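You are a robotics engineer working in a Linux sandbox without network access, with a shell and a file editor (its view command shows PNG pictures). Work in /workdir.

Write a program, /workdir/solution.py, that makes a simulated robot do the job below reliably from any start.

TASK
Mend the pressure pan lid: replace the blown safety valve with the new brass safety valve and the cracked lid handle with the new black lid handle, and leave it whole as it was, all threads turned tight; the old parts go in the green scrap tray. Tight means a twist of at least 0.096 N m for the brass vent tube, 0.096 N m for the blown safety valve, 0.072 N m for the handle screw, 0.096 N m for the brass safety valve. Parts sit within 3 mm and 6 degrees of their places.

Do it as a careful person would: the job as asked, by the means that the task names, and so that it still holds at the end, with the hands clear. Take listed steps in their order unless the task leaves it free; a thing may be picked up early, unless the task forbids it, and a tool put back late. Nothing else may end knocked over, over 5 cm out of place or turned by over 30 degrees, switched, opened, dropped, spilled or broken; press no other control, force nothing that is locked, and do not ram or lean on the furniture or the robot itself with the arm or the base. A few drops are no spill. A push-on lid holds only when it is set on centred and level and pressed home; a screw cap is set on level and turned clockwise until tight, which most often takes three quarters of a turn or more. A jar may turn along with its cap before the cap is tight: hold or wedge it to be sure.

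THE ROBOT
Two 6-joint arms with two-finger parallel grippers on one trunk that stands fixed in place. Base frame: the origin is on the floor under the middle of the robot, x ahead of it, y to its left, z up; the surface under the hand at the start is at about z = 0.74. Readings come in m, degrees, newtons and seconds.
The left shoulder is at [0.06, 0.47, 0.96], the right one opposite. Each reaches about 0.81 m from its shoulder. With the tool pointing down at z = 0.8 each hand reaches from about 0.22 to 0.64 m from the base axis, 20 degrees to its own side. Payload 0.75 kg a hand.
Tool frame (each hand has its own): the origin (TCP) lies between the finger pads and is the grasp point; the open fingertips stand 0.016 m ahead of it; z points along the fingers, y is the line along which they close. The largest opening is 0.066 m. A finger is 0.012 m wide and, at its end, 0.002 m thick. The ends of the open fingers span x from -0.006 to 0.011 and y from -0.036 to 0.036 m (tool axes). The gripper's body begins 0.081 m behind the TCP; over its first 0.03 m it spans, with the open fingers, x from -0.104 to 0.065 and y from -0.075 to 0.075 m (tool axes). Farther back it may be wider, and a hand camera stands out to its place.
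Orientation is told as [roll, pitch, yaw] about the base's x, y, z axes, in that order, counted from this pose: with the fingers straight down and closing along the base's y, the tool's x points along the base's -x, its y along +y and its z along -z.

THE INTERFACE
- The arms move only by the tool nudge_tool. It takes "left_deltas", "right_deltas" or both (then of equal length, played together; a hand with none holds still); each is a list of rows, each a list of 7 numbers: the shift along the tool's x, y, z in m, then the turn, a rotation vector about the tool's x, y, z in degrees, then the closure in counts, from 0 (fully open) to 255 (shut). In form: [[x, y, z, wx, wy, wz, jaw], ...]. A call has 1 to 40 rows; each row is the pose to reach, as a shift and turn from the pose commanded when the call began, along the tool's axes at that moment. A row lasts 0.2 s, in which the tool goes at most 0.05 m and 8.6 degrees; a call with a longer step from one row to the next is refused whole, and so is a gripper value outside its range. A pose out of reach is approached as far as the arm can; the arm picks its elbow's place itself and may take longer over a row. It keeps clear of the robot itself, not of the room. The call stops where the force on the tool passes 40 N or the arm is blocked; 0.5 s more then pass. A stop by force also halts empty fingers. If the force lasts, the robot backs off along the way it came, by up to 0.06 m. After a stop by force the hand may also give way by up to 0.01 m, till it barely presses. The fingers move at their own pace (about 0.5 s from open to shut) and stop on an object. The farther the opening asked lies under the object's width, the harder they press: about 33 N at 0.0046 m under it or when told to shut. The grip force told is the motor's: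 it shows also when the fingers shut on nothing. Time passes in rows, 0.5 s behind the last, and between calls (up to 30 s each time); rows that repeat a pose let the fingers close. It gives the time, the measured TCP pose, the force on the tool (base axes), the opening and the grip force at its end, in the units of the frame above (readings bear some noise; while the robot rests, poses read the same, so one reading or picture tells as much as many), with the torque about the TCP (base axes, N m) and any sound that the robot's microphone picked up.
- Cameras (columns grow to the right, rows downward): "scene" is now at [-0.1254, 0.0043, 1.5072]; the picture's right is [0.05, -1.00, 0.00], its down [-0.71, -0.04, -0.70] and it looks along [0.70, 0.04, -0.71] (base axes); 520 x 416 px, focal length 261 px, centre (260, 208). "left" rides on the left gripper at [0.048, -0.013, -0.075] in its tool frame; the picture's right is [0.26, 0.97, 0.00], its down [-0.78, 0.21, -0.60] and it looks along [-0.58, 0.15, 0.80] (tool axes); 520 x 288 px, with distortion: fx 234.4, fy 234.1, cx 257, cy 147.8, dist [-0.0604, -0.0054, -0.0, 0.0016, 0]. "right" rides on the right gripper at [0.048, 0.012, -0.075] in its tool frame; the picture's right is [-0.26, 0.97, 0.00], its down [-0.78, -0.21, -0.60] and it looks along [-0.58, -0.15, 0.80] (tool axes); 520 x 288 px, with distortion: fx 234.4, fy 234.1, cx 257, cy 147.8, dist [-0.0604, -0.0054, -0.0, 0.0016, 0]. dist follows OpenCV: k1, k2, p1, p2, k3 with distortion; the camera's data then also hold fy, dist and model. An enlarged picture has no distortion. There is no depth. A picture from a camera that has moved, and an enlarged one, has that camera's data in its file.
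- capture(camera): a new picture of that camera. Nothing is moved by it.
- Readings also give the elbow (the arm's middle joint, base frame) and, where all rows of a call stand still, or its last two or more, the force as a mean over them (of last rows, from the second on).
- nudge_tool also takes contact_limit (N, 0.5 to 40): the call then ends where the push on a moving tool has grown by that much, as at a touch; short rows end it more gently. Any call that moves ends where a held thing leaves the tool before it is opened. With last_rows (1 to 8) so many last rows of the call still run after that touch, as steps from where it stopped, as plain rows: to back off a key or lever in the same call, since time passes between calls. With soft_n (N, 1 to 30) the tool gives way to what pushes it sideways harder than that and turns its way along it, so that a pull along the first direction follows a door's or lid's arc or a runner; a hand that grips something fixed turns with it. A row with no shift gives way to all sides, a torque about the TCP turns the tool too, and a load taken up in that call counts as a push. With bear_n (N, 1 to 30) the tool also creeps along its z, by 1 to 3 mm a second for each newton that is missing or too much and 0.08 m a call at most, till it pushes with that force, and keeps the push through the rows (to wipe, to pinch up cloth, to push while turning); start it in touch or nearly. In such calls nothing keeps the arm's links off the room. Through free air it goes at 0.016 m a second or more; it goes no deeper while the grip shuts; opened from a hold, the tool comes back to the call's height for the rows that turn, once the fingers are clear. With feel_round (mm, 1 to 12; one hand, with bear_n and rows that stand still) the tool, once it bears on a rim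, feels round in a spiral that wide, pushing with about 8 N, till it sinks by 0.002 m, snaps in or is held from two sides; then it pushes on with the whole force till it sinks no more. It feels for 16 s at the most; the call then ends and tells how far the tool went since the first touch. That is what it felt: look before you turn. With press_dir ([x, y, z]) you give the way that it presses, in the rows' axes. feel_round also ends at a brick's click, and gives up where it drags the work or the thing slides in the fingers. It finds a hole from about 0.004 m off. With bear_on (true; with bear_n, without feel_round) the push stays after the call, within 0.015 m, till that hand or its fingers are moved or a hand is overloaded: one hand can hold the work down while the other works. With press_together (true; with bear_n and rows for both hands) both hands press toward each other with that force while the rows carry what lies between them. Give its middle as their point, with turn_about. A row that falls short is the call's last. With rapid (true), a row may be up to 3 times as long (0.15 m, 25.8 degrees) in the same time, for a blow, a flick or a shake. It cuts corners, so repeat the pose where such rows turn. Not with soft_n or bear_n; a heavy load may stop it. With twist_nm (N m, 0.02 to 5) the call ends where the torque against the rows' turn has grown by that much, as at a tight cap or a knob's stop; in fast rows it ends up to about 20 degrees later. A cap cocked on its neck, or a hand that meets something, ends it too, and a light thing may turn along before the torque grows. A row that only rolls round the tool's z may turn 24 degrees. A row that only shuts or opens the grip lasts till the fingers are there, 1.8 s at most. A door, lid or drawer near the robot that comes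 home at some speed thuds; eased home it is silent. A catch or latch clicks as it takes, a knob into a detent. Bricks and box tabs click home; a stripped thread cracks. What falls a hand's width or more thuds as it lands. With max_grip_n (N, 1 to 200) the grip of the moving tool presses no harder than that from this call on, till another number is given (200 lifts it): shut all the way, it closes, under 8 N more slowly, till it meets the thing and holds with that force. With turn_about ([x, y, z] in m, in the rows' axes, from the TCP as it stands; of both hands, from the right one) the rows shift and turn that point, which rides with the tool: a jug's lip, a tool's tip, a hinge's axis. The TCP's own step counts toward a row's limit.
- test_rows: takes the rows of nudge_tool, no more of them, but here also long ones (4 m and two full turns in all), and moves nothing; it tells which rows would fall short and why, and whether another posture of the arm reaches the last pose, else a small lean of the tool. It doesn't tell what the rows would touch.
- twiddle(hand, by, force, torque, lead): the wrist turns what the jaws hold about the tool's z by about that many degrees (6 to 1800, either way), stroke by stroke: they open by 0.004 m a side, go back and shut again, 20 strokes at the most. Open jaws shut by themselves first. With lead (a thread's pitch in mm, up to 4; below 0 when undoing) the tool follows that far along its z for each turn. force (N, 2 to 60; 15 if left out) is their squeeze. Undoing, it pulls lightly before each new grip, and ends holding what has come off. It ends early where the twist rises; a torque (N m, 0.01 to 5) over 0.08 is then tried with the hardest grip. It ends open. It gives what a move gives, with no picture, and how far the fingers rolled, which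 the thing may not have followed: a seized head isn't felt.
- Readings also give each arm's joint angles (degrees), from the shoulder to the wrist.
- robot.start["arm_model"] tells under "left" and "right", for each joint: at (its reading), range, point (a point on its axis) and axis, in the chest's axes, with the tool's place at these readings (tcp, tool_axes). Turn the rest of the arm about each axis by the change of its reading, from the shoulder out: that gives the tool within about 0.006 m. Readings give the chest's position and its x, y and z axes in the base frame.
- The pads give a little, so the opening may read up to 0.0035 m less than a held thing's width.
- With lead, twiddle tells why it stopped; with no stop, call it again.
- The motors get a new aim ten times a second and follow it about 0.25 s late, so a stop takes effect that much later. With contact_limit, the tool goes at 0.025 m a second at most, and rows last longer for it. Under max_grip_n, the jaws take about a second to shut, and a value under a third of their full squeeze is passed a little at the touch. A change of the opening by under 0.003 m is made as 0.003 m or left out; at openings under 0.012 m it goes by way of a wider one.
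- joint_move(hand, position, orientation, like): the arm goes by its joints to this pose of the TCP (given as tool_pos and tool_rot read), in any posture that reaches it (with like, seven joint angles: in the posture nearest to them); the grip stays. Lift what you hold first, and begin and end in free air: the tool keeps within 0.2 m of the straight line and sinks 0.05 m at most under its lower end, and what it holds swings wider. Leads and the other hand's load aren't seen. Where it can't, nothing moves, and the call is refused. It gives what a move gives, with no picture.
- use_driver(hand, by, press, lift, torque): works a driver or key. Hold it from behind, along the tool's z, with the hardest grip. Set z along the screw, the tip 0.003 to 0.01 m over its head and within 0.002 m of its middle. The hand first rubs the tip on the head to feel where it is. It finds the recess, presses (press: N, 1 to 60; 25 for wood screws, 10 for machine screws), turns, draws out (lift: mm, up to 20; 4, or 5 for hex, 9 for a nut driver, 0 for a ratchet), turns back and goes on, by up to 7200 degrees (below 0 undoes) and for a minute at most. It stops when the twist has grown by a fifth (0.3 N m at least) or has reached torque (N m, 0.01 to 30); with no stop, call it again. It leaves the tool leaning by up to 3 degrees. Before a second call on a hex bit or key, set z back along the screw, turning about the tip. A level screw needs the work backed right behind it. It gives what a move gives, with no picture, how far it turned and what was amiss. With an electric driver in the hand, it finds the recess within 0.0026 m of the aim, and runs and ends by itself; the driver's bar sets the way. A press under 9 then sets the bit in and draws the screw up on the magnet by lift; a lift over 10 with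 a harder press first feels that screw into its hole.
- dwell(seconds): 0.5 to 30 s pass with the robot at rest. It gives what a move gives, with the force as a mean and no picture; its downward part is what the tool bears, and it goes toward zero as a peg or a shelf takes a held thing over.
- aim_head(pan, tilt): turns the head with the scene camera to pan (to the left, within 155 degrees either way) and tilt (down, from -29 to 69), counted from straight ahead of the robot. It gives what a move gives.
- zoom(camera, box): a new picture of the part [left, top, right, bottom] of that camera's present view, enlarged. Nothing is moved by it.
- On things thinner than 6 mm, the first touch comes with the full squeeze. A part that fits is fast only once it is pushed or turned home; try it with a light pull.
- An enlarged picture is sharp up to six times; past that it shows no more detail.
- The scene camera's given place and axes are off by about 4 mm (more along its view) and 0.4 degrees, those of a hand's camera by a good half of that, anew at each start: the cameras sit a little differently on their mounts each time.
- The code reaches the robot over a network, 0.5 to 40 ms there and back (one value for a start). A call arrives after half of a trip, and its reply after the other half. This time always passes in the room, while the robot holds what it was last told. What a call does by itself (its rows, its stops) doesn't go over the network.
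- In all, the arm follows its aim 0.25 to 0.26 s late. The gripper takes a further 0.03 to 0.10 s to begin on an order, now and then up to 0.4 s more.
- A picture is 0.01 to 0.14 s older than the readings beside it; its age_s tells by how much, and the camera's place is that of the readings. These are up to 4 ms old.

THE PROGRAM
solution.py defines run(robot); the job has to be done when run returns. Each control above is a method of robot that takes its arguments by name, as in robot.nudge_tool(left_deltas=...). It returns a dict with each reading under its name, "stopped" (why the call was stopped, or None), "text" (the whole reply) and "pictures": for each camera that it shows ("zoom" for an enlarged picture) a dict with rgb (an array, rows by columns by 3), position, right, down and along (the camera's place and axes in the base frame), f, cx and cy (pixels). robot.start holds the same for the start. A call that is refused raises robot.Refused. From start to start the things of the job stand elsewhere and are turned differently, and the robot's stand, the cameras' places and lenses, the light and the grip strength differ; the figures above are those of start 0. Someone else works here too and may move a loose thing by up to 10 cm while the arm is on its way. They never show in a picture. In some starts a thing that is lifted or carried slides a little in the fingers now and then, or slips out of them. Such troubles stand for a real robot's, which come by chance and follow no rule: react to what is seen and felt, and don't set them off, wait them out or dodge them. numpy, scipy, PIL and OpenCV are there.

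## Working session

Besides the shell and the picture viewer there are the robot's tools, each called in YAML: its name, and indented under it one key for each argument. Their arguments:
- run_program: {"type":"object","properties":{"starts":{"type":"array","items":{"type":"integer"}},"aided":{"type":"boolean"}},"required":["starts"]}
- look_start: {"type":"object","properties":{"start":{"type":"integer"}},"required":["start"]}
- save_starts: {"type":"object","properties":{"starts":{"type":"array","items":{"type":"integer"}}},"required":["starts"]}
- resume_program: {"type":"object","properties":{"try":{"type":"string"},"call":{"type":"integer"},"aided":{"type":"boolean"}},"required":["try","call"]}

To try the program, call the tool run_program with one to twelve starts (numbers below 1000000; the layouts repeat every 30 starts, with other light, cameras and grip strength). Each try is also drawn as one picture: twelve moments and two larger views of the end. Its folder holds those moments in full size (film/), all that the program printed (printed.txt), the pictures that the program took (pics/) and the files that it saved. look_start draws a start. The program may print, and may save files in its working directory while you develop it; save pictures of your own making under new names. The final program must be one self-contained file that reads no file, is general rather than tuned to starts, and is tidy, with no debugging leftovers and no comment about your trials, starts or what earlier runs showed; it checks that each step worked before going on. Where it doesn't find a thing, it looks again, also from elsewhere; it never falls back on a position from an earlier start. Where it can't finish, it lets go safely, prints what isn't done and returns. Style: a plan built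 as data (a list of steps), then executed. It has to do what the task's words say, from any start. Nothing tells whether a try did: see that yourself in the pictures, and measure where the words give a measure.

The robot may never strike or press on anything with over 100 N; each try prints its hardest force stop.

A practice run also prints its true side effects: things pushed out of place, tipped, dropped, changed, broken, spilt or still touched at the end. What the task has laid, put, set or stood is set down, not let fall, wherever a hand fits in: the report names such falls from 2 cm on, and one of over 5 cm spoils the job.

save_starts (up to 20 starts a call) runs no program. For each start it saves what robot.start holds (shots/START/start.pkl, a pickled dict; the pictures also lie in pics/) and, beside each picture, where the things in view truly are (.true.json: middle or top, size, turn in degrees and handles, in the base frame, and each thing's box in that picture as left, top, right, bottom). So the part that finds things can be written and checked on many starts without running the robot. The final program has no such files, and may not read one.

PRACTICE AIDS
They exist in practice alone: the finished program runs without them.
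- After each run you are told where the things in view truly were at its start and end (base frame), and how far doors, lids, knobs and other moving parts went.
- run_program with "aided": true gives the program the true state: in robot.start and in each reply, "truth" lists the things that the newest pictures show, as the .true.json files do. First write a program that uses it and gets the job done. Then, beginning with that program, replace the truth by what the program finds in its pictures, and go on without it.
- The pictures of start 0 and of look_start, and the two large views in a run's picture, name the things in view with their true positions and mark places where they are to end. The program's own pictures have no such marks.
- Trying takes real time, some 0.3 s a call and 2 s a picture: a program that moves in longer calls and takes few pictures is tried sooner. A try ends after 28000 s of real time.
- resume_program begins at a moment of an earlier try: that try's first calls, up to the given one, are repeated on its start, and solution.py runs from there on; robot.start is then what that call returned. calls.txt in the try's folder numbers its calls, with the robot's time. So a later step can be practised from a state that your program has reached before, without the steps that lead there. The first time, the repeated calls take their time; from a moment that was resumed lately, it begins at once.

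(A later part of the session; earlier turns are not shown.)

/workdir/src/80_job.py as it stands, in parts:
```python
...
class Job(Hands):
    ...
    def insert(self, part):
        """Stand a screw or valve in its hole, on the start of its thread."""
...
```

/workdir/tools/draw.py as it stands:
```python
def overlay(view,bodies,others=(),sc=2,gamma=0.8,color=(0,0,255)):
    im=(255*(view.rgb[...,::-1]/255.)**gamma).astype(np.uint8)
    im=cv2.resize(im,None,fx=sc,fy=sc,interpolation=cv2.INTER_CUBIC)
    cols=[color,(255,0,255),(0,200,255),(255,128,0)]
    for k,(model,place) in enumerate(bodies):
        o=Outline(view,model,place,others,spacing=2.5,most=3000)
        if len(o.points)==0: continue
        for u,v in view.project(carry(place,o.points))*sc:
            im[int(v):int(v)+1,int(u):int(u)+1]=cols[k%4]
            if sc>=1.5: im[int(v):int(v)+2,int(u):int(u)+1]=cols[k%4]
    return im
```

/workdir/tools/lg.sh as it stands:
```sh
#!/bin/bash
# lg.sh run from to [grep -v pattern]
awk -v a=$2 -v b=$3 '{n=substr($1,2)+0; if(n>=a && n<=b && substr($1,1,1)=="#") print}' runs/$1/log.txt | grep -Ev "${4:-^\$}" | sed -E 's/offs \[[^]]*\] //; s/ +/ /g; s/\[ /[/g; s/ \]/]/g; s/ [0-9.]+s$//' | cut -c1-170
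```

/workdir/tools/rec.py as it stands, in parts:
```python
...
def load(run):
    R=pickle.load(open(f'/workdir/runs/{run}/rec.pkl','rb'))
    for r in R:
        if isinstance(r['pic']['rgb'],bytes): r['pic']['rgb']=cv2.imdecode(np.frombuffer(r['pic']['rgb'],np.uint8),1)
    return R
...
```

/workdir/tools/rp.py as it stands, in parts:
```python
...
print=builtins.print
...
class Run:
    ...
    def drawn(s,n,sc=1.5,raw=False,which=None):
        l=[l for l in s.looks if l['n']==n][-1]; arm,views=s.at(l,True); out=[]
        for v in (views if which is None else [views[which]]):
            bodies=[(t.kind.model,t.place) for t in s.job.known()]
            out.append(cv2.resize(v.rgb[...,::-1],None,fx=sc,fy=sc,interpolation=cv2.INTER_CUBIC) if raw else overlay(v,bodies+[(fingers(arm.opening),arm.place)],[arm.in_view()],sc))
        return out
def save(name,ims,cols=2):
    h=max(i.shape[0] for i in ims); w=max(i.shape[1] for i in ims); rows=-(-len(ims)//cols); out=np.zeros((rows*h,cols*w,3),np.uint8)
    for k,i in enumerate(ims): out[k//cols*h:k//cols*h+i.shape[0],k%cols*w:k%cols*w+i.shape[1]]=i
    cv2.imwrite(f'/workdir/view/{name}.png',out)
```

```bash
cd /workdir && awk '{n=substr($1,2)+0; if(n>=540 && n<=592) print}' runs/029_start0/log.txt | cut -c1-190; cat > /tmp/a.py <<'E'
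import sys; sys.path.insert(0,'/workdir/tools')
from rp import *
R=Run('029_start0')
ls=[l for l in R.looks if 560<=l['n']<=600]
print([(l['n'],l['f'],l['thing']) for l in ls])
ims=R.drawn(574,1.3)+R.drawn(591,1.3)
save('a',ims,2)
E
python3 /tmp/a.py
```

```text
#542    travel l 3 to [436.6 367.  785.2] miss [ 1.2 -1.2 -1.8  0.4 -0.2  0.1]
#544   sight l repair tray 0.81 n208 w0 [ 4.5 -0.5  2.7 -0.1 -0.6 -0. ] offs [ 0.1  0.3 -0.5  0.3 -1.3  0.9] at 444 402 y-3.3 TRUE 437 405 760 y-92 t0 0.3s
#545   refit l guard 0.75 n286 w0 moved [ 0.1  0.1 -0.2 -0.4 -1.   0.1] on left [131.5  -0.9  58. ] y179 t1 TRUE 427 397 789 y-93 t1
#548    travel l 3 to [471.7 364.4 771.6] miss [ 1.1 -0.4  0.7  0.1 -0.1  0.2]
#550     settle 1 [ 0.4  0.2  0.4  0.  -0.3  0.1]
#557     line_up 7 [-1.   0.3 -3.3 -0.3  0.2  0.3]
#559     sink 2 left 0.7 xyz [473.7 391.7 743.2] F [1.1 0.7 6. ]
#560     bear 2 xyz [471.6 363.6 749.6] F [-0.1  0.1  0.6]
#561     grip l 0.0483 49.0 0.1
#562     plumb off -0.2 F [ 3.7 -1.3 -6. ]
#564   sight l repair tray 0.83 n207 w0 [-0.   1.1 -0.3  0.   0.1  0.3] offs [ 0.2  0.3 -0.4  0.4 -1.3  0.9] at 444 403 y-3.0 TRUE 437 405 760 y-92 t0 0.2s
#564   refit l guard 0.75 n424 w0 moved [-0.2 -1.6 -0.2  0.6 -1.  -0.4] on repair tray [ 32.5  88.2 -44.9] y-90 t1 TRUE 467 392 755 y-93 t0
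#564 STEP 7 lay the cracked handle in the scrap tray t 841.0 real 1481
#566    travel l 1 to [ 280.1  549.8 1064. ] miss [ 4.2  2.8 -1.2  0.5  0.9  0.2]
#568    travel r 4 to [374.1  34.8 871.6] miss [-2.7  3.9  7.6  0.9  0.1  0.3]
#570   sight r lid 0.54 n464 w0 [ 7.2 -0.  -7.8 -0.8 -2.5  2.5] offs [ 0.1 -0.2 -0.1  0.3 -2.2  0.4] at 403 181 y-91.8 TRUE 395 171 760 y-95 t0 1.0s
#570   refit r cracked handle 0.89 n528 w0 moved [-0.1 -1.8 -1.   0.6  0.1 -0.5] on lid [-1.4  3.3 -0.8] y-3 t0 TRUE 383 38 769 y-96 t0
#570  TAKE right cracked handle cost 1.4 lean 15 open 44 tip [176.5   0.   34.9] q [ 52.  48.  69.   9.  53. 142.]
#572    travel r 2 to [390.2   6.2 821.3] miss [-1.4 -1.6 -0.2 -0.4 -0.  -0. ]
#574   sight r lid 0.00 n0 w0 [-0.  0.  0.  0.  0.  0.] offs [ 0.1 -0.2 -0.1  0.3 -2.2  0.4] at 403 181 y-91.8 TRUE 395 171 760 y-95 t0 0.1s
#574 >>> Setback in 'lay the cracked handle in the scrap tray': the lid is not where it was
#575     bear 0 xyz [391.6   8.  822.4] F [-5.4 -7.3 -1. ]
#576     grip r None 44.0 0.0
#577     plumb off -5.2 F [ 1.6  0.9 -5.6]
#580    travel r 2 to [ 280.1 -550.  1064. ] miss [ 3.3  0.1 -2.7 -0.3  0.8 -0.1]
#583 located lid [402.1 176.1 740. ] y-92.4 [71. 71. 71.] TRUE 395 171 760 y-95 t0
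#583 STEP 7 lay the cracked handle in the scrap tray t 885.3 real 1521
#585    travel r 2 to [380.8  45.2 841.8] miss [-2.9  3.4  5.8  1.1  0.2  0.2]
#587   sight r lid 0.55 n478 w0 [-4.9 -0.9  1.   0.1 -0.  -0.8] offs [-0.1 -0.1 -0.2  0.4 -2.3  0.3] at 404 181 y-93.3 TRUE 395 171 760 y-95 t0 0.5s
#587   refit r cracked handle 0.90 n578 w0 moved [-0.4  3.   0.1  0.2 -0.   1.5] on lid [-1.9  3.5 -0.8] y-1 t0 TRUE 383 38 769 y-96 t0
#587  TAKE right cracked handle cost 1.4 lean 15 open 44 tip [176.5   0.   34.9] q [ 53.  48.  69.   9.  53. 142.]
#589    travel r 2 to [391.4   6.5 820.3] miss [-1.1  0.1 -0.  -0.4 -0.1  0.4]
#591   sight r lid 0.00 n0 w0 [-0.  0. -0.  0.  0.  0.] offs [-0.1 -0.1 -0.2  0.4 -2.3  0.3] at 404 181 y-93.3 TRUE 395 171 760 y-95 t0 0.0s
#591 >>> Setback in 'lay the cracked handle in the scrap tray': the lid is not where it was
#592     bear 0 xyz [391.8   5.7 820.1] F [-3.5 -4.2 -0.6]
[(564, 'sight', 'repair tray'), (564, 'refit', 'guard'), (570, 'sight', 'lid'), (570, 'refit', 'cracked handle'), (574, 'sight', 'lid'), (587, 'sight', 'lid'), (587, 'refit', 'cracked handle'), (591, 'sight', 'lid')]
```

View /workdir/view/a.png

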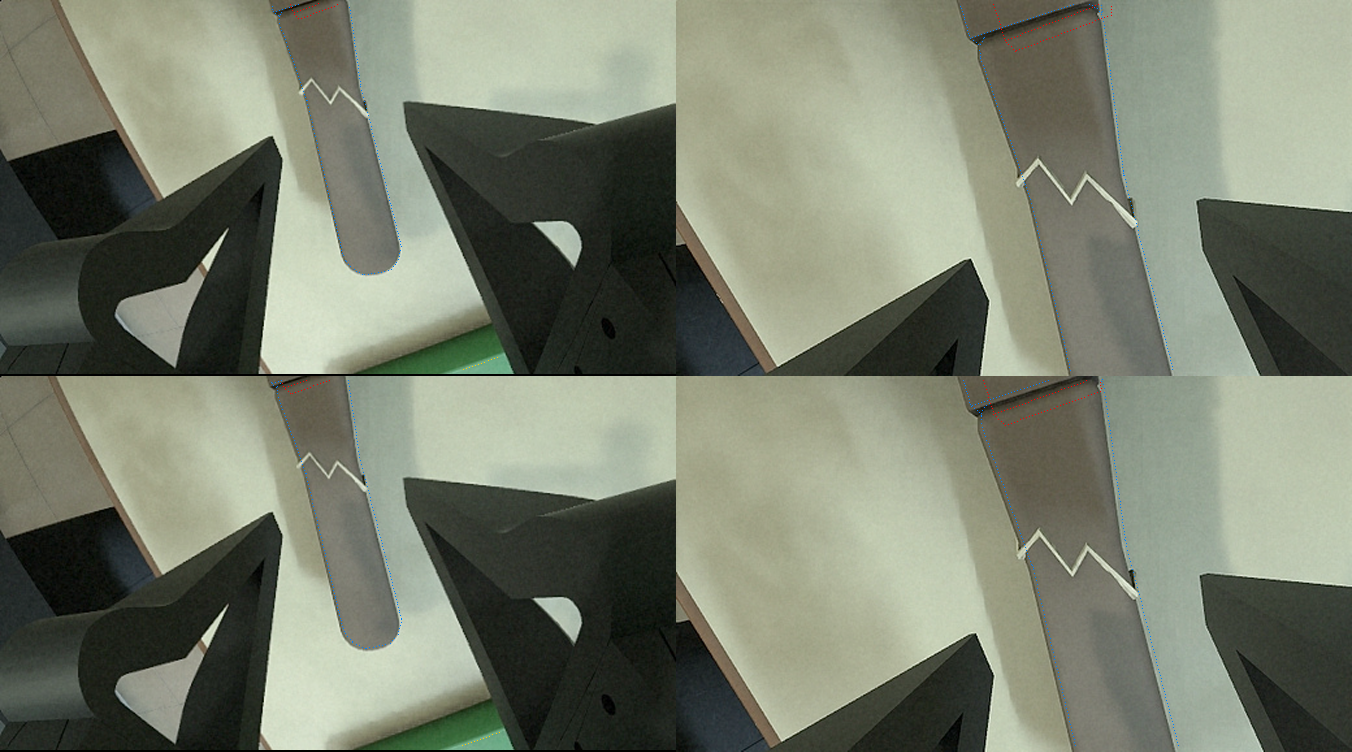

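```bash
cd /workdir && tools/lg.sh 029_start1 75 300 'plumb|grip ' | head -150
```

```text
#75 sight l lid 0.81 n1004 w0 [0.3 1.1 -0.2 0.1 0. 0.1] at 475 158 y-128.5 TRUE 462 140 760 y-128 t0
#75 STEP 2 undo the outer screw t 100.1 real 179
#80 travel l 5 to [405.8 71.3 826.9] miss [0.3 1.2 -0.6 -0. 0.3 0.5]
#82 sight l lid 0.84 n906 w0 [1.8 0.8 -0.1 0. -0.1 -0.] at 475 157 y-128.5 TRUE 462 140 760 y-128 t0
#82 refit l outer screw 0.78 n182 w0 moved [0. 0. 0.3 0.2 0.2 0.] on lid [110.1 0. 52.3] y0 t0 TRUE 401 62 785 y-128 t0
#84 settle 1 [0.2 0.5 -0.5 0.1 -0. 0.1]
#86 sight l lid 0.84 n745 w0 [-0.3 0.3 0.1 0. 0. -0.] at 475 157 y-128.6 TRUE 462 140 760 y-128 t0
#86 refit l outer screw 0.86 n170 w0 moved [-0.1 0. 0.2 -0.1 -0.4 -0.] on lid [110. 0.1 52.5] y0 t0 TRUE 401 62 785 y-128 t0
#88 line_up 2 [0.1 0.4 -7.5 0. 0.2 -0.1]
#90 line_up 1 [-0.9 0.5 -3.4 -0.1 0.5 -0.1]
#92 sink 2 left 1.8 xyz [407.1 70.6 796.1] F [-2.9 3.2 2.2]
#94 sink 2 left 2.6 xyz [407.4 70.4 795.7] F [-0.7 0.6 5.2]
#95 bear 4 xyz [407.3 70.4 795.8] F [-0.1 -0.1 2.5]
#97 sight l lid 0.83 n710 w0 [-0. -0.1 0.1 -0. 0. -0.1] at 475 157 y-128.6 TRUE 462 140 760 y-128 t0
#97 refit l outer screw 0.85 n168 w0 moved [-0. -0. 0.1 -0.1 -0.3 -0.] on lid [109.9 0.1 52.6] y0 t0 TRUE 401 62 785 y-128 t0
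#100 settle 1 [-0.2 -0.1 0.1 -0.3 0.5 -0.1]
#104 line_up 4 [-0.6 0.6 -3.3 -0. 0.5 -0.1]
#106 sink 2 left 1.4 xyz [406.7 70.3 795.7] F [-2.3 1.3 5.2]
#107 line_up 1 [-0.4 0.4 -1.6 -0.1 0.6 -0.2]
#109 sink 2 left 2.5 xyz [406.7 70.3 795.6] F [0.3 0.6 8.7]
#110 bear 4 xyz [406.7 70.4 795.7] F [-0.4 0.5 5.5]
#112 sight l lid 0.84 n711 w0 [0.1 0.1 0.1 -0. 0. 0.] at 475 157 y-128.6 TRUE 462 140 760 y-128 t0
#112 refit l outer screw 0.87 n168 w0 moved [-0. -0. -0. 0. -0.1 0.] on lid [109.9 0. 52.6] y0 t0 TRUE 401 62 785 y-128 t0
#114 settle 0 [0.5 -0.7 0.6 -0.5 -0. -0.]
#121 line_up 7 [0.1 0.8 -1.5 -0.3 0.5 0.3]
#123 sink 2 left 1.3 xyz [405.4 70.2 795.6] F [2.2 -0.4 4.4]
#130 line_up 7 [-0.6 1.2 -2.3 -0.2 0.8 0.]
#132 sink 2 left 2.6 xyz [406. 69. 795.8] F [0.9 0.2 5.1]
#133 bear 4 xyz [406. 69. 795.8] F [0.5 0.5 2.8]
#135 sight l lid 0.84 n714 w0 [0.1 0.1 0.1 -0. 0. 0.] at 475 157 y-128.6 TRUE 462 140 760 y-128 t0
#135 refit l outer screw 0.85 n167 w0 moved [-0. 0. 0. 0.2 -0.4 0.] on lid [109.9 0. 52.6] y0 t0 TRUE 401 62 785 y-128 t0
#139 settle 2 [0.8 0.8 -1. 0.1 0.3 0.2]
#141 line_up 2 [0.5 -0.3 -3.9 -0.1 0.3 0.]
#149 line_up 7 [0.7 0.6 -2.7 0.2 0.2 -0.1]
#151 sink 2 left 1.3 xyz [405. 70.1 795.8] F [3.8 -2.6 4.1]
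#155 line_up 4 [0.1 -0.4 -1.7 -0.3 0.9 0.1]
#157 sink 2 left 2.6 xyz [406.5 71.2 795.8] F [-3.3 4. 3.2]
#158 bear 4 xyz [406.6 71.1 795.7] F [-2.3 1.9 1.9]
#160 sight l lid 0.83 n705 w0 [-0.2 0. -0.1 -0. 0. -0.] at 475 157 y-128.6 TRUE 462 140 760 y-128 t0
#160 refit l outer screw 0.89 n168 w0 moved [0. -0. 0. -0.1 -0.1 0.] on lid [109.9 0. 52.7] y0 t1 TRUE 401 62 785 y-128 t0
#164 settle 2 [0.4 -0.1 0.3 0.2 0.4 -0.2]
#165 line_up 1 [-0.5 0.6 -2.9 0.4 0.7 0.1]
#167 sink 2 left 1.9 xyz [406.2 70.1 796.2] F [-4.9 3.7 3.7]
#170 line_up 3 [-0.2 0.2 -1.6 0.1 0.9 -0.3]
#172 sink 2 left 2.6 xyz [406. 71.1 795.8] F [-0.2 -1.3 3.6]
#173 bear 4 xyz [405.2 71.9 795.9] F [-3.6 2.7 1.5]
#175 sight l lid 0.86 n734 w0 [0.1 -0.1 -0. -0. -0. -0.] at 475 157 y-128.6 TRUE 462 140 760 y-128 t0
#175 refit l outer screw 0.87 n164 w0 moved [0. -0.1 0. -0.3 0.1 -0.] on lid [109.9 -0. 52.7] y0 t0 TRUE 401 62 785 y-128 t0
#179 settle 2 [0.6 -0.3 -0.9 0.1 0.6 -0.2]
#185 line_up 6 [-0.1 0.2 -2.3 0.5 0.9 0.]
#188 line_up 2 [-0.2 0.7 -1.9 0.7 1. -0.2]
#190 sink 2 left 1.6 xyz [406.3 69.8 795.9] F [-7.4 6.1 3.7]
#192 line_up 2 [-0.4 -0.3 -1.8 0.3 1.1 0.]
#194 sink 2 left 2.4 xyz [406.1 71.8 795.6] F [-2.1 2.1 6.3]
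#195 bear 4 xyz [406. 71.9 795.6] F [1.6 -1.4 3.9]
#197 sight l lid 0.84 n748 w0 [-0. 0. -0.1 -0. -0. 0.] at 475 157 y-128.6 TRUE 462 140 760 y-128 t0
#197 refit l outer screw 0.88 n164 w0 moved [0. 0. -0.1 -0.1 -0. 0.] on lid [109.9 0. 52.6] y0 t1 TRUE 401 62 785 y-128 t0
#203 settle 4 [0.4 -0.7 1.1 0. 0.4 -0.3]
#209 line_up 6 [-0.7 0.5 -2.5 0.5 0.7 0.1]
#211 sink 2 left 1.6 xyz [406.7 70.4 795.9] F [-2.1 1.4 4.2]
#217 line_up 6 [-0.5 0.1 -1.9 0.4 0.7 0.1]
#219 sink 2 left 3.0 xyz [407.6 69.9 796.1] F [-2.8 2.5 4.8]
#220 bear 4 xyz [407.6 70. 796.1] F [0.2 0.2 2.3]
#222 sight l lid 0.84 n755 w0 [-0. 0.1 0.3 0. 0. -0.] at 475 157 y-128.6 TRUE 462 140 760 y-128 t0
#222 refit l outer screw 0.85 n162 w0 moved [-0. 0. 0. 0.1 -0. 0.] on lid [109.9 0. 52.7] y0 t0 TRUE 401 62 785 y-128 t0
#225 settle 1 [0. -0.5 -0.4 0.1 0.5 -0.5]
#228 line_up 3 [-0.4 0.2 -3.5 0.3 0.7 0.1]
#236 line_up 7 [-0.1 0.2 -3. 0.2 0.6 0.2]
#238 sink 2 left 1.3 xyz [406.7 70.7 795.8] F [-1.3 1.4 2.7]
#243 line_up 5 [-0.3 0.3 -2. 0.1 0.6 -0.]
#243 >>> Setback in 'undo the outer screw': the fingers do not get round the outer screw
#244 bear 0 xyz [406.1 70.9 796.3] F [4.8 -4.5 0.]
#246 STEP 2 undo the outer screw t 293.2 real 611
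#249 travel l 3 to [406.1 70.8 827.8] miss [-0.2 0.6 -0.7 0.1 -0.1 0.1]
#251 sight l lid 0.83 n863 w0 [0. -0.1 -0.4 -0. -0. 0.2] at 475 157 y-128.5 TRUE 462 140 760 y-128 t0
#251 refit l outer screw 0.82 n185 w0 moved [0.1 -0. -0.2 -0.1 0.4 0.] on lid [110. -0. 52.5] y0 t0 TRUE 401 62 785 y-128 t0
#253 settle 1 [0.8 0.1 0.5 0.1 -0.2 0.]
#255 sight l lid 0.86 n742 w0 [0.1 0.1 0.3 0. -0. -0.1] at 475 157 y-128.6 TRUE 462 140 760 y-128 t0
#255 refit l outer screw 0.89 n168 w0 moved [-0. 0.1 0.1 -0. 0.1 0.] on lid [110. 0.1 52.6] y0 t0 TRUE 401 62 785 y-128 t0
#260 line_up 5 [0.4 0.1 -7.5 0.1 -0. 0.1]
#267 line_up 6 [-0.4 0.2 -2.1 0.1 0.1 0.2]
#269 sink 2 left 1.7 xyz [406.1 70.8 796.] F [-4.9 5.8 2.4]
#271 sink 2 left 2.7 xyz [406.2 70.7 795.8] F [-1.4 1.6 5.7]
#272 bear 4 xyz [406.1 70.8 796.] F [-4.8 4.5 2.5]
#274 sight l lid 0.84 n712 w0 [-0. -0.1 0.2 0. -0. -0.1] at 475 157 y-128.6 TRUE 462 140 760 y-128 t0
#274 refit l outer screw 0.84 n166 w0 moved [-0. -0. -0. 0. -0.2 -0.] on lid [109.9 0. 52.6] y0 t0 TRUE 401 62 785 y-128 t0
#276 settle 0 [-0.7 0.1 0.1 -0.1 0.1 0.2]
#278 line_up 2 [-0.8 0.5 -3.2 0. 0.3 0.1]
#280 sink 2 left 1.7 xyz [405.5 70.5 796.1] F [-4.8 3.2 2.]
#280 line_up 0 [0.5 0.3 -1.7 -0.2 -0.1 -0.1]
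#282 sink 2 left 2.5 xyz [404.5 71.2 795.8] F [-2.8 2.1 4.]
#283 bear 4 xyz [404.1 71.6 795.9] F [-3.6 3.5 1.4]
#285 sight l lid 0.83 n736 w0 [-0.1 -0.1 -0.1 -0. -0. 0.1] at 475 157 y-128.6 TRUE 462 140 760 y-128 t0
#285 refit l outer screw 0.88 n162 w0 moved [-0. -0. 0.1 -0.1 -0.2 0.] on lid [109.9 0. 52.6] y0 t1 TRUE 401 62 785 y-128 t0
#290 settle 3 [0. 0.2 -0.1 -0.2 -0.3 0.1]
#290 line_up 0 [0. 0.2 -3.1 -0.2 -0.3 0.1]
#292 line_up 1 [-0.6 0.5 -3. -0.1 -0.1 0.1]
#294 sink 2 left 1.5 xyz [406.6 70.7 795.9] F [-2.7 1.9 2.8]
#295 line_up 1 [-0.1 -0.3 -1.7 -0.3 -0.3 -0.1]
#297 sink 2 left 2.5 xyz [406.5 70.8 795.7] F [0.9 1.4 7.5]
#298 bear 4 xyz [406.4 70.9 795.8] F [0.4 -0.4 4.]
#300 sight l lid 0.84 n707 w0 [-0. 0.1 -0. -0. -0. -0.] at 475 157 y-128.6 TRUE 462 140 760 y-128 t0
#300 refit l outer screw 0.88 n165 w0 moved [0. -0. 0. 0.1 0. 0.] on lid [109.9 0. 52.6] y0 t0 TRUE 401 62 785 y-128 t0
```

```bash
cd /workdir && tools/lg.sh 029_start10 1050 1420 'plumb|line_up|settle|sink|travel' | cut -c1-135 | head -130
```

```text
#1050 refit l guard 0.98 n245 w0 moved [0.1 -0.3 0. 0. 0. -0.6] on lid [-0.8 -1.4 0.] y0 t0 TRUE 400 81 801 y-109 t0
#1050 refit l new handle 0.96 n304 w0 moved [0. -0. 0. -0. 0. -0.2] on lid [-0.7 -1.6 0.] y0 t0 TRUE 387 40 769 y-108 t0
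#1050 sight l lid 0.96 n304 w0 [0.2 -1.9 -0.2 -0.2 0.1 0.9] at 429 178 y-107.5 TRUE 430 165 760 y-109 t0
#1050 refit l inner screw 0.73 n223 w0 moved [1.7 3.4 0.1 -2.3 0.7 -0.] on lid [87. 2.8 56.9] y60 t2 TRUE 406 94 792 y-148 t14
#1050 STEP 17 screw the inner screw in t 1535.0 real 2152
#1054 sight l lid 0.77 n957 w0 [0.1 -0.1 -0.1 -0.1 0.1 0.1] at 429 178 y-107.4 TRUE 430 165 760 y-109 t0
#1054 refit l inner screw 0.74 n227 w0 moved [-0. -0.1 -0.1 -1.2 0.4 -0.] on lid [87. 2.8 56.8] y60 t3 TRUE 406 94 792 y-148 t14
#1060 sight l lid 0.74 n904 w0 [-0.1 -0.1 -0.1 -0.1 0.1 -0.] at 429 178 y-107.4 TRUE 430 165 760 y-109 t0
#1060 refit l inner screw 0.77 n221 w0 moved [0.1 -0.1 -0.3 -1.5 1.5 -0.] on lid [87.2 2.8 56.4] y60 t5 TRUE 406 94 792 y-148 t14
#1066 sight l lid 0.75 n850 w0 [-0. 0.2 0.2 -0. 0.1 -0.] at 429 178 y-107.4 TRUE 430 165 760 y-109 t0
#1066 refit l inner screw 0.75 n221 w0 moved [-0. -0.3 0.3 -1. 0.8 -0.] on lid [87.2 2.6 56.7] y60 t6 TRUE 406 94 792 y-148 t14
#1066 engage 16 rise 4.7 wound 0 tip [1.2 0.9 53.6]
#1067 strokes 5 -19 19.0 xyz [404.8 93.7 793.2] F [-5.3 4.3 2.1] op 7.8 T 0.05 real 2202
#1068 strokes 5 -38 0 xyz [402.2 91. 793.3] F [2. -2.5 4.9] op 7.8 T 0.09 real 2241
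#1069 grip l 0.013 12.8 0.1
#1070 roll -18.1 {} q -61.5 T 0.001 op 12.8
#1072 refit l guard 0.93 n138 w0 moved [0.1 0.4 0. 0. -0. -1.1] on lid [-0.6 1. 0.] y0 t0 TRUE 403 78 801 y-109 t0
#1072 refit l new handle 0.91 n217 w0 moved [1.9 -1.7 0. -0. 0. -2.1] on lid [1.1 0.7 0.] y-1 t0 TRUE 387 36 769 y-109 t0
#1072 sight l lid 0.79 n671 w0 [2.2 2.7 0.5 -0. 0. 1.] at 430 175 y-106.4 TRUE 431 162 760 y-109 t0
#1072 refit l inner screw 0.85 n219 w0 moved [-0.5 -0.9 0.2 0.9 -0.7 -0.] on lid [85.5 -0.9 56.1] y40 t1 TRUE 407 91 789 y-141 t0
#1076 sight l lid 0.80 n636 w0 [0. 0.3 0.1 -0. 0. 0.] at 430 175 y-106.4 TRUE 431 162 760 y-109 t0
#1076 refit l inner screw 0.83 n223 w0 moved [-0.2 -0.1 0.3 -0.1 0.1 0.] on lid [85.3 -1. 56.4] y40 t0 TRUE 407 91 789 y-141 t0
#1080 sight l lid 0.71 n666 w0 [-0.4 -0.6 -0.2 0.1 -0. 0.2] at 429 176 y-106.2 TRUE 431 162 760 y-109 t0
#1080 refit l inner screw 0.88 n225 w0 moved [-0.1 0.4 0.4 -1. 0.4 0.] on lid [85.2 -0.5 56.8] y40 t0 TRUE 407 91 789 y-141 t0
#1080 engage 10 rise 4.8 wound 380 tip [1.6 0.1 54.]
#1081 strokes 5 -19 19.0 xyz [405.5 91.4 796.3] F [2.9 -2.9 0.] op 7.8 T 0.02 real 2296
#1082 strokes 5 -38 0 xyz [405.5 91.7 797.5] F [-0.8 0.6 0.4] op 7.8 T 0.00 real 2322
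#1083 grip l 0.013 12.8 0.0
#1084 roll -18.8 {} q -59.7 T 0.009 op 12.8
#1086 refit l guard 0.79 n93 w0 moved [0.2 -1.7 -0. 0. -0. 0.6] on lid [-0.5 -1.8 0.] y0 t0 TRUE 404 78 801 y-109 t0
#1086 refit l new handle 0.85 n224 w0 moved [0.1 -1.1 0. -0. 0. -1.5] on lid [1.4 2.5 0.] y-2 t0 TRUE 389 36 769 y-110 t0
#1086 sight l lid 0.74 n690 w0 [0.1 3.5 0.2 -0.1 0. 0.8] at 431 175 y-105.4 TRUE 432 161 760 y-108 t0
#1086 refit l inner screw 0.49 n221 w0 moved [-0.1 -1.1 -0.9 1.1 -0.2 0.] on lid [85.9 -1.2 55.] y20 t1 TRUE 408 91 788 y-126 t0
#1091 sight l lid 0.75 n667 w0 [0.1 0.1 0.1 -0. 0. -0.1] at 431 175 y-105.4 TRUE 432 161 760 y-108 t0
#1091 refit l inner screw 0.80 n219 w0 moved [-0.1 -0.9 0.2 0.3 -0.4 -0.] on lid [85.8 -2.1 55.2] y20 t1 TRUE 408 91 788 y-126 t0
#1098 sight l lid 0.74 n659 w0 [-0.1 -0.1 0. -0. 0. 0.] at 431 175 y-105.4 TRUE 432 161 760 y-108 t0
#1098 refit l inner screw 0.79 n223 w0 moved [-0.1 -0.1 0.3 -0.2 0.1 0.] on lid [85.7 -2.2 55.5] y20 t1 TRUE 408 91 788 y-126 t0
#1098 engage 14 rise 3.5 wound 760 tip [1.6 -0.2 52.8]
#1099 strokes 5 -19 19.0 xyz [405.6 92. 794.] F [0.3 -1.1 -0.4] op 7.8 T 0.03 real 2357
#1100 strokes 5 -38 0 xyz [406.1 92.6 794.2] F [-0.1 0.4 -0.9] op 7.8 T -0.06 real 2376
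#1101 grip l 0.013 12.9 0.0
#1102 roll -18.8 {} q -59.1 T 0.036 op 12.9
#1104 sight l lid 0.72 n629 w0 [0.4 -0.8 0.1 0. -0. -0.2] at 431 175 y-105.7 TRUE 432 161 760 y-109 t0
#1104 refit l inner screw 0.82 n224 w0 moved [-0.2 -1.5 -0.3 1.3 -0.1 0.] on lid [85.8 -1.6 54.4] y0 t1 TRUE 408 90 787 y-128 t0
#1109 sight l lid 0.70 n643 w0 [-0.3 0.1 0.1 0. -0. -0.2] at 431 175 y-105.8 TRUE 432 161 760 y-109 t0
#1109 refit l inner screw 0.81 n225 w0 moved [-0. -0.1 0.6 -0.4 -0.1 -0.] on lid [85.7 -1.6 55.] y0 t0 TRUE 408 90 787 y-128 t0
#1109 engage 7 rise 3.0 wound 1140 tip [1.6 0.4 52.1]
#1110 strokes 5 -19 19.0 xyz [404.3 92.8 793.6] F [2.4 -1. -0.2] op 7.8 T 0.03 real 2403
#1111 strokes 5 -38 0 xyz [404.2 92.6 794.3] F [-2.6 2. -0.1] op 7.8 T 0.06 real 2429
#1112 grip l 0.013 12.9 0.1
#1113 roll -18.6 {} q -59.9 T -0.026 op 12.9
#1115 refit l guard 0.83 n79 w0 moved [-0.1 0. 0. 0. 0. -0.1] on lid [-0.6 -1.7 0.] y0 t0 TRUE 402 78 801 y-108 t0
#1115 refit l new handle 0.81 n219 w0 moved [-0.3 1.2 0. -0. 0. 1.5] on lid [0.9 0.7 0.] y-1 t0 TRUE 388 36 769 y-109 t0
#1115 sight l lid 0.72 n673 w0 [0.9 -1.4 -0.4 0. -0. -0.8] at 431 174 y-106.6 TRUE 431 160 760 y-109 t0
#1115 refit l inner screw 0.78 n221 w0 moved [-0.1 -1.5 -0.3 1.6 -0.4 -0.] on lid [85.9 -1.6 53.9] y-19 t1 TRUE 406 90 787 y-121 t0
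#1120 bear 0 xyz [403.4 91.7 793.1] F [4. -4.2 0.6]
#1122 sight l lid 0.73 n655 w0 [-0.2 -0.5 -0. 0. -0. 0.1] at 430 175 y-106.5 TRUE 431 160 760 y-109 t0
#1122 refit l inner screw 0.77 n223 w0 moved [-0.2 0.2 0.4 -0.7 -0. 0.] on lid [85.7 -1.3 54.3] y-19 t0 TRUE 406 90 787 y-121 t0
#1122 engage 9 rise 2.3 wound 1520 tip [1.4 -0.6 51.5]
#1123 strokes 5 -19 19.0 xyz [401.6 90.9 793.3] F [-0.7 1.4 -1.] op 7.8 T 0.04 real 2475
#1124 strokes 5 -38 0 xyz [402.1 90.7 793.5] F [-2.5 0.9 -0.7] op 7.8 T 0.03 real 2499
#1125 grip l 0.013 12.9 0.0
#1126 roll -18.6 {} q -60.8 T -0.006 op 12.9
#1129 bear 0 xyz [401.7 91.4 793.3] F [-0.9 0.8 -0.4]
#1131 refit l guard 0.84 n59 w0 moved [0. 1.4 -0. -0. -0. -0.6] on lid [-0.6 0.9 0.] y0 t0 TRUE 401 77 801 y-109 t0
#1131 refit l new handle 0.92 n215 w0 moved [0.2 1.7 0. 0. 0. 2.4] on lid [1.1 -2.2 0.] y0 t0 TRUE 386 36 769 y-109 t0
#1131 sight l lid 0.76 n649 w0 [0.8 -2.3 -0. 0. 0. -1.8] at 430 174 y-108.3 TRUE 431 160 760 y-110 t0
#1131 refit l inner screw 0.83 n222 w0 moved [-0.3 0.1 -0. -0. -0.2 0.] on lid [85.7 0.1 53.4] y-39 t0 TRUE 405 90 786 y-124 t0
#1135 bear 0 xyz [403.5 92.3 793.5] F [-1. 1.1 -1.]
#1137 sight l lid 0.74 n632 w0 [-0.2 -0.2 0.2 0. -0. -0.2] at 430 174 y-108.5 TRUE 431 160 760 y-110 t0
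#1137 refit l inner screw 0.83 n224 w0 moved [0.1 0. 0.7 0.2 -0. -0.] on lid [85.8 0.1 54.1] y-39 t0 TRUE 405 90 786 y-124 t0
#1137 engage 11 rise 2.1 wound 1900 tip [0.3 0.3 51.8]
#1138 strokes 5 -19 19.0 xyz [403. 92.6 793.5] F [3.1 -3.3 0.9] op 7.8 T 0.04 real 2553
#1139 strokes 5 -38 0 xyz [402.8 91.8 794.] F [1.5 -1.4 0.2] op 7.8 T 0.02 real 2582
#1140 grip l 0.013 12.8 0.1
#1141 roll -18.7 {} q -62.3 T -0.053 op 12.8
#1144 bear 0 xyz [403.4 91.9 793.4] F [2.3 -2.1 -1.1]
#1146 refit l guard 0.76 n77 w0 moved [1.1 0. 0. 0. -0. -0.7] on lid [0.5 2.2 0.] y-1 t0 TRUE 400 76 801 y-111 t0
#1146 refit l new handle 0.68 n212 w0 moved [0.5 -1.5 0. 0. 0. -2.9] on lid [1.7 1.9 0.] y-1 t0 TRUE 386 37 769 y-110 t0
#1146 sight l lid 0.69 n620 w0 [0.5 1.9 0.2 -0. 0.1 1.5] at 430 173 y-107.0 TRUE 431 160 760 y-110 t0
#1146 refit l inner screw 0.78 n185 w0 moved [-0.5 -1.1 -1.2 1.4 -1.2 -0.] on lid [85.4 -1.2 52.] y-59 t1 TRUE 406 90 785 y-131 t0
#1146 engage 5 rise -0.0 wound 2015 tip [0.5 -0.2 51.6]
#1147 strokes 1 -19 19.0 xyz [402.9 91.9 793.9] F [0.7 -1.2 0.] op 7.5 T 0.10 real 2598
#1148 grip l 0.013 13.4 0.0
#1149 roll -20.3 {} q -60.7 T -0.005 op 13.4
#1149 STEP 18 tighten the inner screw t 1752.1 real 2600
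#1152 bear 0 xyz [403. 91.1 793.6] F [-0.2 0.1 -0.8]
#1154 refit l guard 0.92 n62 w0 moved [-0.3 -1.5 -0. 0. 0. -0.6] on lid [0.2 1.8 0.] y-2 t0 TRUE 400 76 801 y-111 t0
#1154 refit l new handle 0.83 n223 w0 moved [0.1 0. 0. 0. 0. 0.1] on lid [1.8 1.9 0.] y-1 t0 TRUE 386 36 769 y-110 t0
#1154 sight l lid 0.83 n223 w0 [-0.2 -0.6 -0.2 0. 0. 0.] at 429 174 y-106.9 TRUE 431 160 760 y-110 t0
#1154 refit l inner screw 0.82 n189 w0 moved [-0.4 -1.2 -0.3 1.4 -1.2 -0.] on lid [85.6 -1.3 51.7] y-97 t1 TRUE 405 90 785 y-158 t0
#1154 engage 5 rise -0.3 wound 2053 tip [1.3 0.3 52.]
#1155 roll -19.0 {} q -42.4 T 0.024 op 13.4
#1156 grip l 0.0 7.3 33.1
#1157 bear 6 xyz [403.4 90.7 793.9] F [1.2 -1.7 4.1]
#1158 roll 38.0 {'twist_nm': 0.13} q -79.5 T 0.107 op 7.5
#1159 bear 0 xyz [401.9 90. 794.] F [-0.1 0.4 -1.]
#1160 grip l 0.013 13.4 0.0
#1161 roll -18.8 {} q -60.9 T -0.014 op 13.4
#1163 refit l guard 0.91 n77 w0 moved [-0.2 0.1 0. 0. 0. 0.4] on lid [0.1 1.3 0.] y-1 t0 TRUE 400 76 801 y-111 t0
#1163 refit l new handle 0.92 n211 w0 moved [0.2 0.2 0. 0. 0. 0.2] on lid [2. 1.7 0.] y-1 t0 TRUE 387 36 769 y-110 t0
#1163 sight l lid 0.92 n211 w0 [-0. 0.2 0.1 0. 0. -0.] at 429 174 y-107.0 TRUE 431 160 760 y-110 t0
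#1163 wrench False along 0.0 wound 2090
#1165 bear 0 xyz [401. 90.3 793.2] F [-4.4 4.2 -0.7]
#1167 sight l lid 0.72 n634 w0 [-0.1 -0.1 0.3 0. 0. -0.1] at 430 174 y-107.0 TRUE 431 160 760 y-110 t0
#1167 refit l inner screw 0.76 n176 w0 moved [-0.2 -1. -0.7 1.3 -0.6 -0.] on lid [85.8 -1.1 51.3] y-134 t1 TRUE 406 90 785 y-174 t0
#1171 bear 0 xyz [403. 91.1 793.2] F [1.4 -1.7 -0.2]
#1173 sight l lid 0.74 n604 w0 [-0.1 0.1 0. 0. 0. 0.1] at 430 174 y-107.0 TRUE 431 160 760 y-110 t0
#1173 refit l inner screw 0.79 n188 w0 moved [-0.1 -0.1 0.4 -0.1 -0.5 -0.] on lid [85.7 -1.2 51.7] y-134 t1 TRUE 406 90 785 y-174 t0
#1173 engage 10 rise -0.3 wound 2090 tip [1.3 -0.1 51.2]
#1174 roll -19.0 {} q -42.5 T -0.054 op 13.4
#1175 grip l 0.0 7.5 33.7
#1176 bear 6 xyz [402.5 91. 793.3] F [1.3 -1.5 3.5]
#1177 roll 38.0 {'twist_nm': 0.13} q -79.0 T 0.083 op 7.5
#1178 bear 0 xyz [401.3 91. 793.8] F [2.1 -2.3 0.9]
#1179 grip l 0.013 13.4 0.1
#1180 roll -17.8 {} q -60.9 T 0.037 op 13.4
#1182 refit l guard 0.90 n71 w0 moved [-0.1 0.1 0. -0. 0. 0.] on lid [-0. 1.3 0.] y-1 t0 TRUE 399 76 801 y-111 t0
#1182 refit l new handle 0.90 n206 w0 moved [0.1 0.1 0. 0. 0. 0.1] on lid [2. 1.6 0.] y-1 t0 TRUE 385 37 769 y-110 t0
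#1182 sight l lid 0.90 n206 w0 [-0. -1. -0. -0. 0. -0.3] at 429 174 y-107.3 TRUE 431 160 760 y-110 t0
#1182 wrench False along 0.3 wound 2127
#1184 bear 0 xyz [400.3 91.1 793.5] F [-0.2 0.6 -0.5]
#1186 sight l lid 0.75 n598 w0 [0. 0. 0. 0. 0. -0.] at 429 174 y-107.3 TRUE 431 160 760 y-110 t0
#1186 refit l inner screw 0.76 n170 w0 moved [-0.1 -0.9 -0.6 1.1 -0.5 0.] on lid [85.8 -1. 51.4] y-171 t1 TRUE 405 90 785 y-176 t0
#1189 bear 0 xyz [402.2 90.9 792.9] F [6.1 -6.5 1.8]
#1191 sight l lid 0.75 n610 w0 [-0. -0. 0.1 0. -0. -0.] at 429 174 y-107.4 TRUE 431 160 760 y-110 t0
#1191 refit l inner screw 0.82 n185 w0 moved [-0.1 -0.1 0.3 -0.1 -0.3 0.] on lid [85.8 -1.1 51.7] y-171 t1 TRUE 405 90 785 y-176 t0
#1192 grip l 0.02 20.6 0.2
#1207 bear 0 xyz [402.2 92. 792.9] F [0.8 -0.4 -0.5]
#1209 sight l lid 0.74 n610 w0 [0. 0.2 0.1 0. -0. 0.] at 429 174 y-107.4 TRUE 431 160 760 y-110 t0
```

```bash
cd /workdir && cat > /tmp/b.py <<'E'
import pickle,sys,numpy as np
for s in sys.argv[1:]:
    D=pickle.load(open(f'/workdir/runs/029_start{s}/calls.pkl','rb'))
    C=D['calls']; last=None; out=[]
    def tr(i):
        for j in range(i,min(i+12,len(C))):
            t=C[j]['reply'].get('truth')
            if t:
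                lid=[x for x in t if x['name']=='pressure pan lid' and 'centre' in x and x['centre'][2]<0.84]
                if not lid: continue
                sc=[x for x in t if x['name'] in('handle screw','brass safety valve') and 'centre' in x]
                return lid[0]['yaw'],[(round(np.linalg.norm(np.array(x['centre'][:2])-lid[0]['centre'][:2])*1e3),round(x['centre'][2]*1e3,1),round(x['yaw']-lid[0]['yaw'])) for x in sc]
    print('==',s)
    k=0
    for i,c in enumerate(C):
        if 'twist_nm' in c['args']:
            r=c['reply']; k+=1
            if k<34: print(i+1,c['args']['twist_nm'],'T',r['left_torque'][2],'pre',C[i-1]['reply']['left_torque'][2],'dq %.1f'%(r['left_joint angles'][6]-C[i-1]['reply']['left_joint angles'][6]),'S' if r['stopped'] else '-',tr(i+1))
E
python3 /tmp/b.py 10 5
```

```text
== 10
794 0.2 T 0.17 pre 0.0 dq -58.7 - (-107.0, [(34, 779.0, 33)])
805 0.2 T -0.13 pre 0.01 dq -5.9 S (-109.0, [(35, 779.0, 30)])
816 0.2 T -0.12 pre 0.0 dq -2.4 S (-110.0, [(35, 779.0, 30)])
1158 0.13 T 0.1 pre -0.04 dq -37.1 - (-110.0, [(74, 785.0, -64), (99, 790.0, 9)])
1177 0.13 T 0.08 pre -0.07 dq -36.9 - (-110.0, [(75, 785.0, -66), (98, 790.0, 8)])
1235 0.13 T 0.06 pre 0.04 dq -37.2 - (-110.0, [(75, 785.0, -68), (98, 790.0, 8)])
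1249 0.13 T 0.09 pre 0.01 dq -37.1 - (-111.0, [(75, 785.0, -68), (98, 790.0, 9)])
1276 0.13 T 0.11 pre -0.03 dq -37.0 - (-111.0, [(74, 785.0, -69), (98, 790.0, 9)])
1289 0.13 T 0.1 pre -0.05 dq -37.3 - (-111.0, [(75, 785.0, 290), (99, 790.0, 8)])
1382 0.13 T 0.1 pre -0.04 dq -37.0 - (-111.0, [(75, 785.0, 288), (99, 790.0, 8)])
1446 0.13 T 0.13 pre -0.02 dq -37.0 - (-111.0, [(74, 785.0, 287), (99, 790.0, 8)])
1530 0.13 T 0.15 pre -0.04 dq -37.3 - (-112.0, [(74, 785.0, 287), (99, 790.0, 9)])
1552 0.13 T 0.08 pre 0.0 dq -37.0 - (-112.0, [(74, 785.0, 286), (98, 790.0, 9)])
1569 0.13 T 0.1 pre -0.06 dq -36.7 - (-112.0, [(75, 785.0, 286), (99, 790.0, 9)])
1582 0.13 T 0.13 pre 0.01 dq -37.1 - (-112.0, [(75, 785.0, 285), (100, 790.0, 8)])
1599 0.13 T 0.05 pre -0.04 dq -37.5 - (-112.0, [(74, 785.0, 284), (98, 790.0, 8)])
1634 0.13 T 0.06 pre -0.01 dq -37.2 - (-112.0, [(74, 785.0, 283), (98, 790.0, 8)])
1666 0.13 T 0.07 pre -0.02 dq -37.0 - (-113.0, [(75, 785.0, 284), (99, 790.0, 9)])
1716 0.13 T 0.19 pre -0.04 dq -36.6 - (-113.0, [(74, 785.0, 283), (98, 790.0, 9)])
1771 0.13 T 0.08 pre 0.0 dq -37.3 - (-113.0, [(75, 785.0, 282), (99, 790.0, 8)])
1785 0.13 T 0.06 pre -0.03 dq -37.1 - (-114.0, [(74, 785.0, 282), (98, 790.0, 9)])
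1806 0.13 T 0.11 pre 0.03 dq -36.6 - (-114.0, [(75, 785.0, 281), (98, 790.0, 9)])
1870 0.13 T 0.11 pre 0.05 dq -36.9 - (-114.0, [(74, 785.0, 281), (98, 790.0, 8)])
1917 0.13 T 0.12 pre -0.05 dq -36.9 - (-115.0, [(75, 785.0, 281), (99, 790.0, 9)])
1936 0.13 T 0.09 pre 0.03 dq -37.0 - (-115.0, [(75, 785.0, 281), (99, 790.0, 9)])
1956 0.13 T 0.11 pre -0.08 dq -36.7 - (-115.0, [(75, 785.0, 280), (99, 790.0, 9)])
1992 0.13 T 0.1 pre -0.01 dq -37.0 - (-115.0, [(75, 785.0, 280), (99, 790.0, 9)])
2021 0.13 T 0.08 pre -0.01 dq -37.4 - (-115.0, [(74, 785.0, 278), (98, 790.0, 8)])
2053 0.13 T 0.09 pre -0.08 dq -37.3 - (-116.0, [(75, 785.0, 278), (98, 790.0, 8)])
2113 0.13 T 0.07 pre -0.03 dq -37.3 - (-116.0, [(74, 785.0, 278), (98, 790.0, 8)])
2133 0.13 T 0.1 pre -0.05 dq -37.4 - (-116.0, [(75, 785.0, 277), (98, 790.0, 8)])
2156 0.13 T 0.02 pre 0.03 dq -37.7 - (-117.0, [(75, 785.0, 278), (98, 790.0, 9)])
2175 0.13 T 0.09 pre 0.04 dq -37.1 - (-117.0, [(75, 785.0, 277), (98, 790.0, 9)])
== 5
820 0.2 T 0.05 pre 0.0 dq -59.4 - (-88.0, [(34, 779.0, -29)])
831 0.2 T -0.09 pre -0.02 dq -32.0 S (-88.0, [(34, 779.0, -60)])
842 0.2 T -0.11 pre 0.09 dq -2.9 S (-90.0, [(35, 779.0, -59)])
1405 0.13 T 0.03 pre 0.03 dq -37.7 - (-91.0, [(34, 779.0, -60), (74, 785.0, -56), (98, 790.0, -55)])
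1419 0.13 T 0.04 pre 0.05 dq -37.2 - (-91.0, [(34, 779.0, -60), (74, 785.0, -76), (98, 790.0, -55)])
1446 0.13 T 0.06 pre 0.01 dq -37.5 - (-92.0, [(34, 779.0, -60), (74, 785.0, -76), (98, 790.0, -55)])
1471 0.13 T 0.05 pre 0.05 dq -37.6 - (-93.0, [(35, 779.0, -60), (75, 785.0, -80), (99, 790.0, -55)])
1485 0.13 T 0.17 pre 0.04 dq -37.2 - (-93.0, [(34, 779.0, -59), (74, 785.0, -83), (98, 790.0, -54)])
1516 0.13 T 0.07 pre 0.06 dq -37.5 - (-93.0, [(34, 779.0, -59), (74, 785.0, -84), (98, 790.0, -54)])
1536 0.13 T 0.13 pre 0.0 dq -37.6 - (-93.0, [(35, 779.0, -59), (75, 785.0, -86), (99, 790.0, -54)])
1585 0.13 T 0.02 pre -0.02 dq -37.5 - (-93.0, [(35, 779.0, -59), (75, 785.0, -87), (99, 790.0, -54)])
1599 0.13 T 0.09 pre 0.02 dq -37.0 - (-93.0, [(35, 779.0, -60), (75, 785.0, 271), (99, 790.0, -55)])
1613 0.13 T 0.06 pre 0.0 dq -37.2 - (-94.0, [(34, 779.0, -59), (74, 785.0, 271), (98, 790.0, -54)])
1639 0.13 T 0.1 pre 0.01 dq -37.0 - (-93.0, [(34, 779.0, -60), (74, 785.0, 268), (98, 790.0, -55)])
1661 0.13 T 0.09 pre -0.02 dq -37.2 - (-94.0, [(35, 779.0, -59), (75, 785.0, 264), (99, 790.0, -54)])
1683 0.13 T 0.09 pre 0.04 dq -37.3 - (-93.0, [(35, 779.0, -60), (75, 785.0, 263), (98, 790.0, -55)])
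1704 0.13 T 0.05 pre 0.02 dq -37.4 - (-94.0, [(34, 779.0, -59), (74, 785.0, 263), (98, 790.0, -54)])
1746 0.13 T 0.03 pre -0.01 dq -37.7 - (-94.0, [(34, 779.0, -59), (74, 785.0, 262), (98, 790.0, -54)])
1760 0.13 T 0.05 pre -0.05 dq -37.5 - (-94.0, [(34, 779.0, -59), (74, 785.0, 261), (98, 790.0, -54)])
1774 0.13 T 0.16 pre 0.0 dq -37.6 - (-94.0, [(34, 779.0, -60), (74, 785.0, 261), (98, 790.0, -55)])
1788 0.13 T 0.1 pre -0.04 dq -37.4 - (-94.0, [(35, 779.0, -60), (75, 785.0, 260), (99, 790.0, -55)])
1808 0.13 T 0.09 pre 0.05 dq -37.1 - (-94.0, [(35, 779.0, -60), (75, 785.0, 257), (99, 790.0, -55)])
1830 0.13 T 0.11 pre -0.03 dq -36.7 - (-94.0, [(34, 779.0, -60), (74, 785.0, 257), (98, 790.0, -55)])
1850 0.13 T 0.07 pre 0.01 dq -37.4 - (-94.0, [(35, 779.0, -60), (75, 785.0, 256), (98, 790.0, -55)])
1879 0.13 T 0.15 pre -0.02 dq -37.3 - (-95.0, [(35, 779.0, -59), (75, 785.0, 254), (99, 790.0, -54)])
1910 0.13 T 0.11 pre 0.02 dq -37.3 - (-95.0, [(34, 779.0, -60), (74, 785.0, 249), (98, 790.0, -55)])
1936 0.13 T 0.04 pre 0.02 dq -37.2 - (-96.0, [(34, 779.0, -59), (74, 785.0, 246), (98, 790.0, -54)])
1950 0.13 T 0.17 pre 0.03 dq -37.1 - (-96.0, [(34, 779.0, -59), (74, 785.0, 244), (99, 790.0, -55)])
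1972 0.13 T 0.12 pre 0.05 dq -37.0 - (-96.0, [(34, 779.0, -60), (74, 785.0, 241), (99, 790.0, -55)])
2011 0.13 T 0.08 pre 0.01 dq -37.4 - (-96.0, [(34, 779.0, -60), (75, 785.0, 228), (99, 790.0, -55)])
2025 0.13 T -0.16 pre -0.01 dq -7.6 S (-97.0, [(34, 779.0, -59), (74, 785.0, 228), (99, 790.0, -54)])
2039 0.13 T -0.1 pre -0.04 dq -11.7 S (-97.0, [(34, 779.0, -59), (75, 785.0, 229), (99, 790.0, -54)])
2168 0.13 T -0.03 pre -0.03 dq -41.3 - (-95.0, [(35, 779.0, -59), (75, 785.0, 229), (99, 785.0, 7)])
```

```bash
cd /workdir && ls runs | awk -F_ '{print $1}' | uniq | tr '\n' ' '; echo; grep -lE "use_driver" runs/*/calls.txt; echo --; grep -cE "twiddle" runs/*/calls.txt | grep -v ':0'; cat runs/029_start5/printed.txt | tail -30; ls; ls *.md notes* 2>/dev/null
```

```text
002 003 004 005 006 007 008 009 010 011 012 013 014 015 016 017 018 019 020 021 022 023 024 025 026 027 028 029 
--
runs/010_start5/calls.txt:2
Setback in 'put the guard on': the guard does not sit in its place
Setback in 'put the guard on': the guard does not sit in its place
Setback in 'put the guard on': the guard does not sit in its place
Setback in 'put the guard on': the guard does not sit in its place
Setback in 'tighten the inner screw': the inner screw does not get tight
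left: [] real 6226
exp
exp_old
mk.sh
pics
res.sh
runs
shots
solution.py
src
src_bak1
src_bak2
src_old
start0
tools
tools_old
view
```

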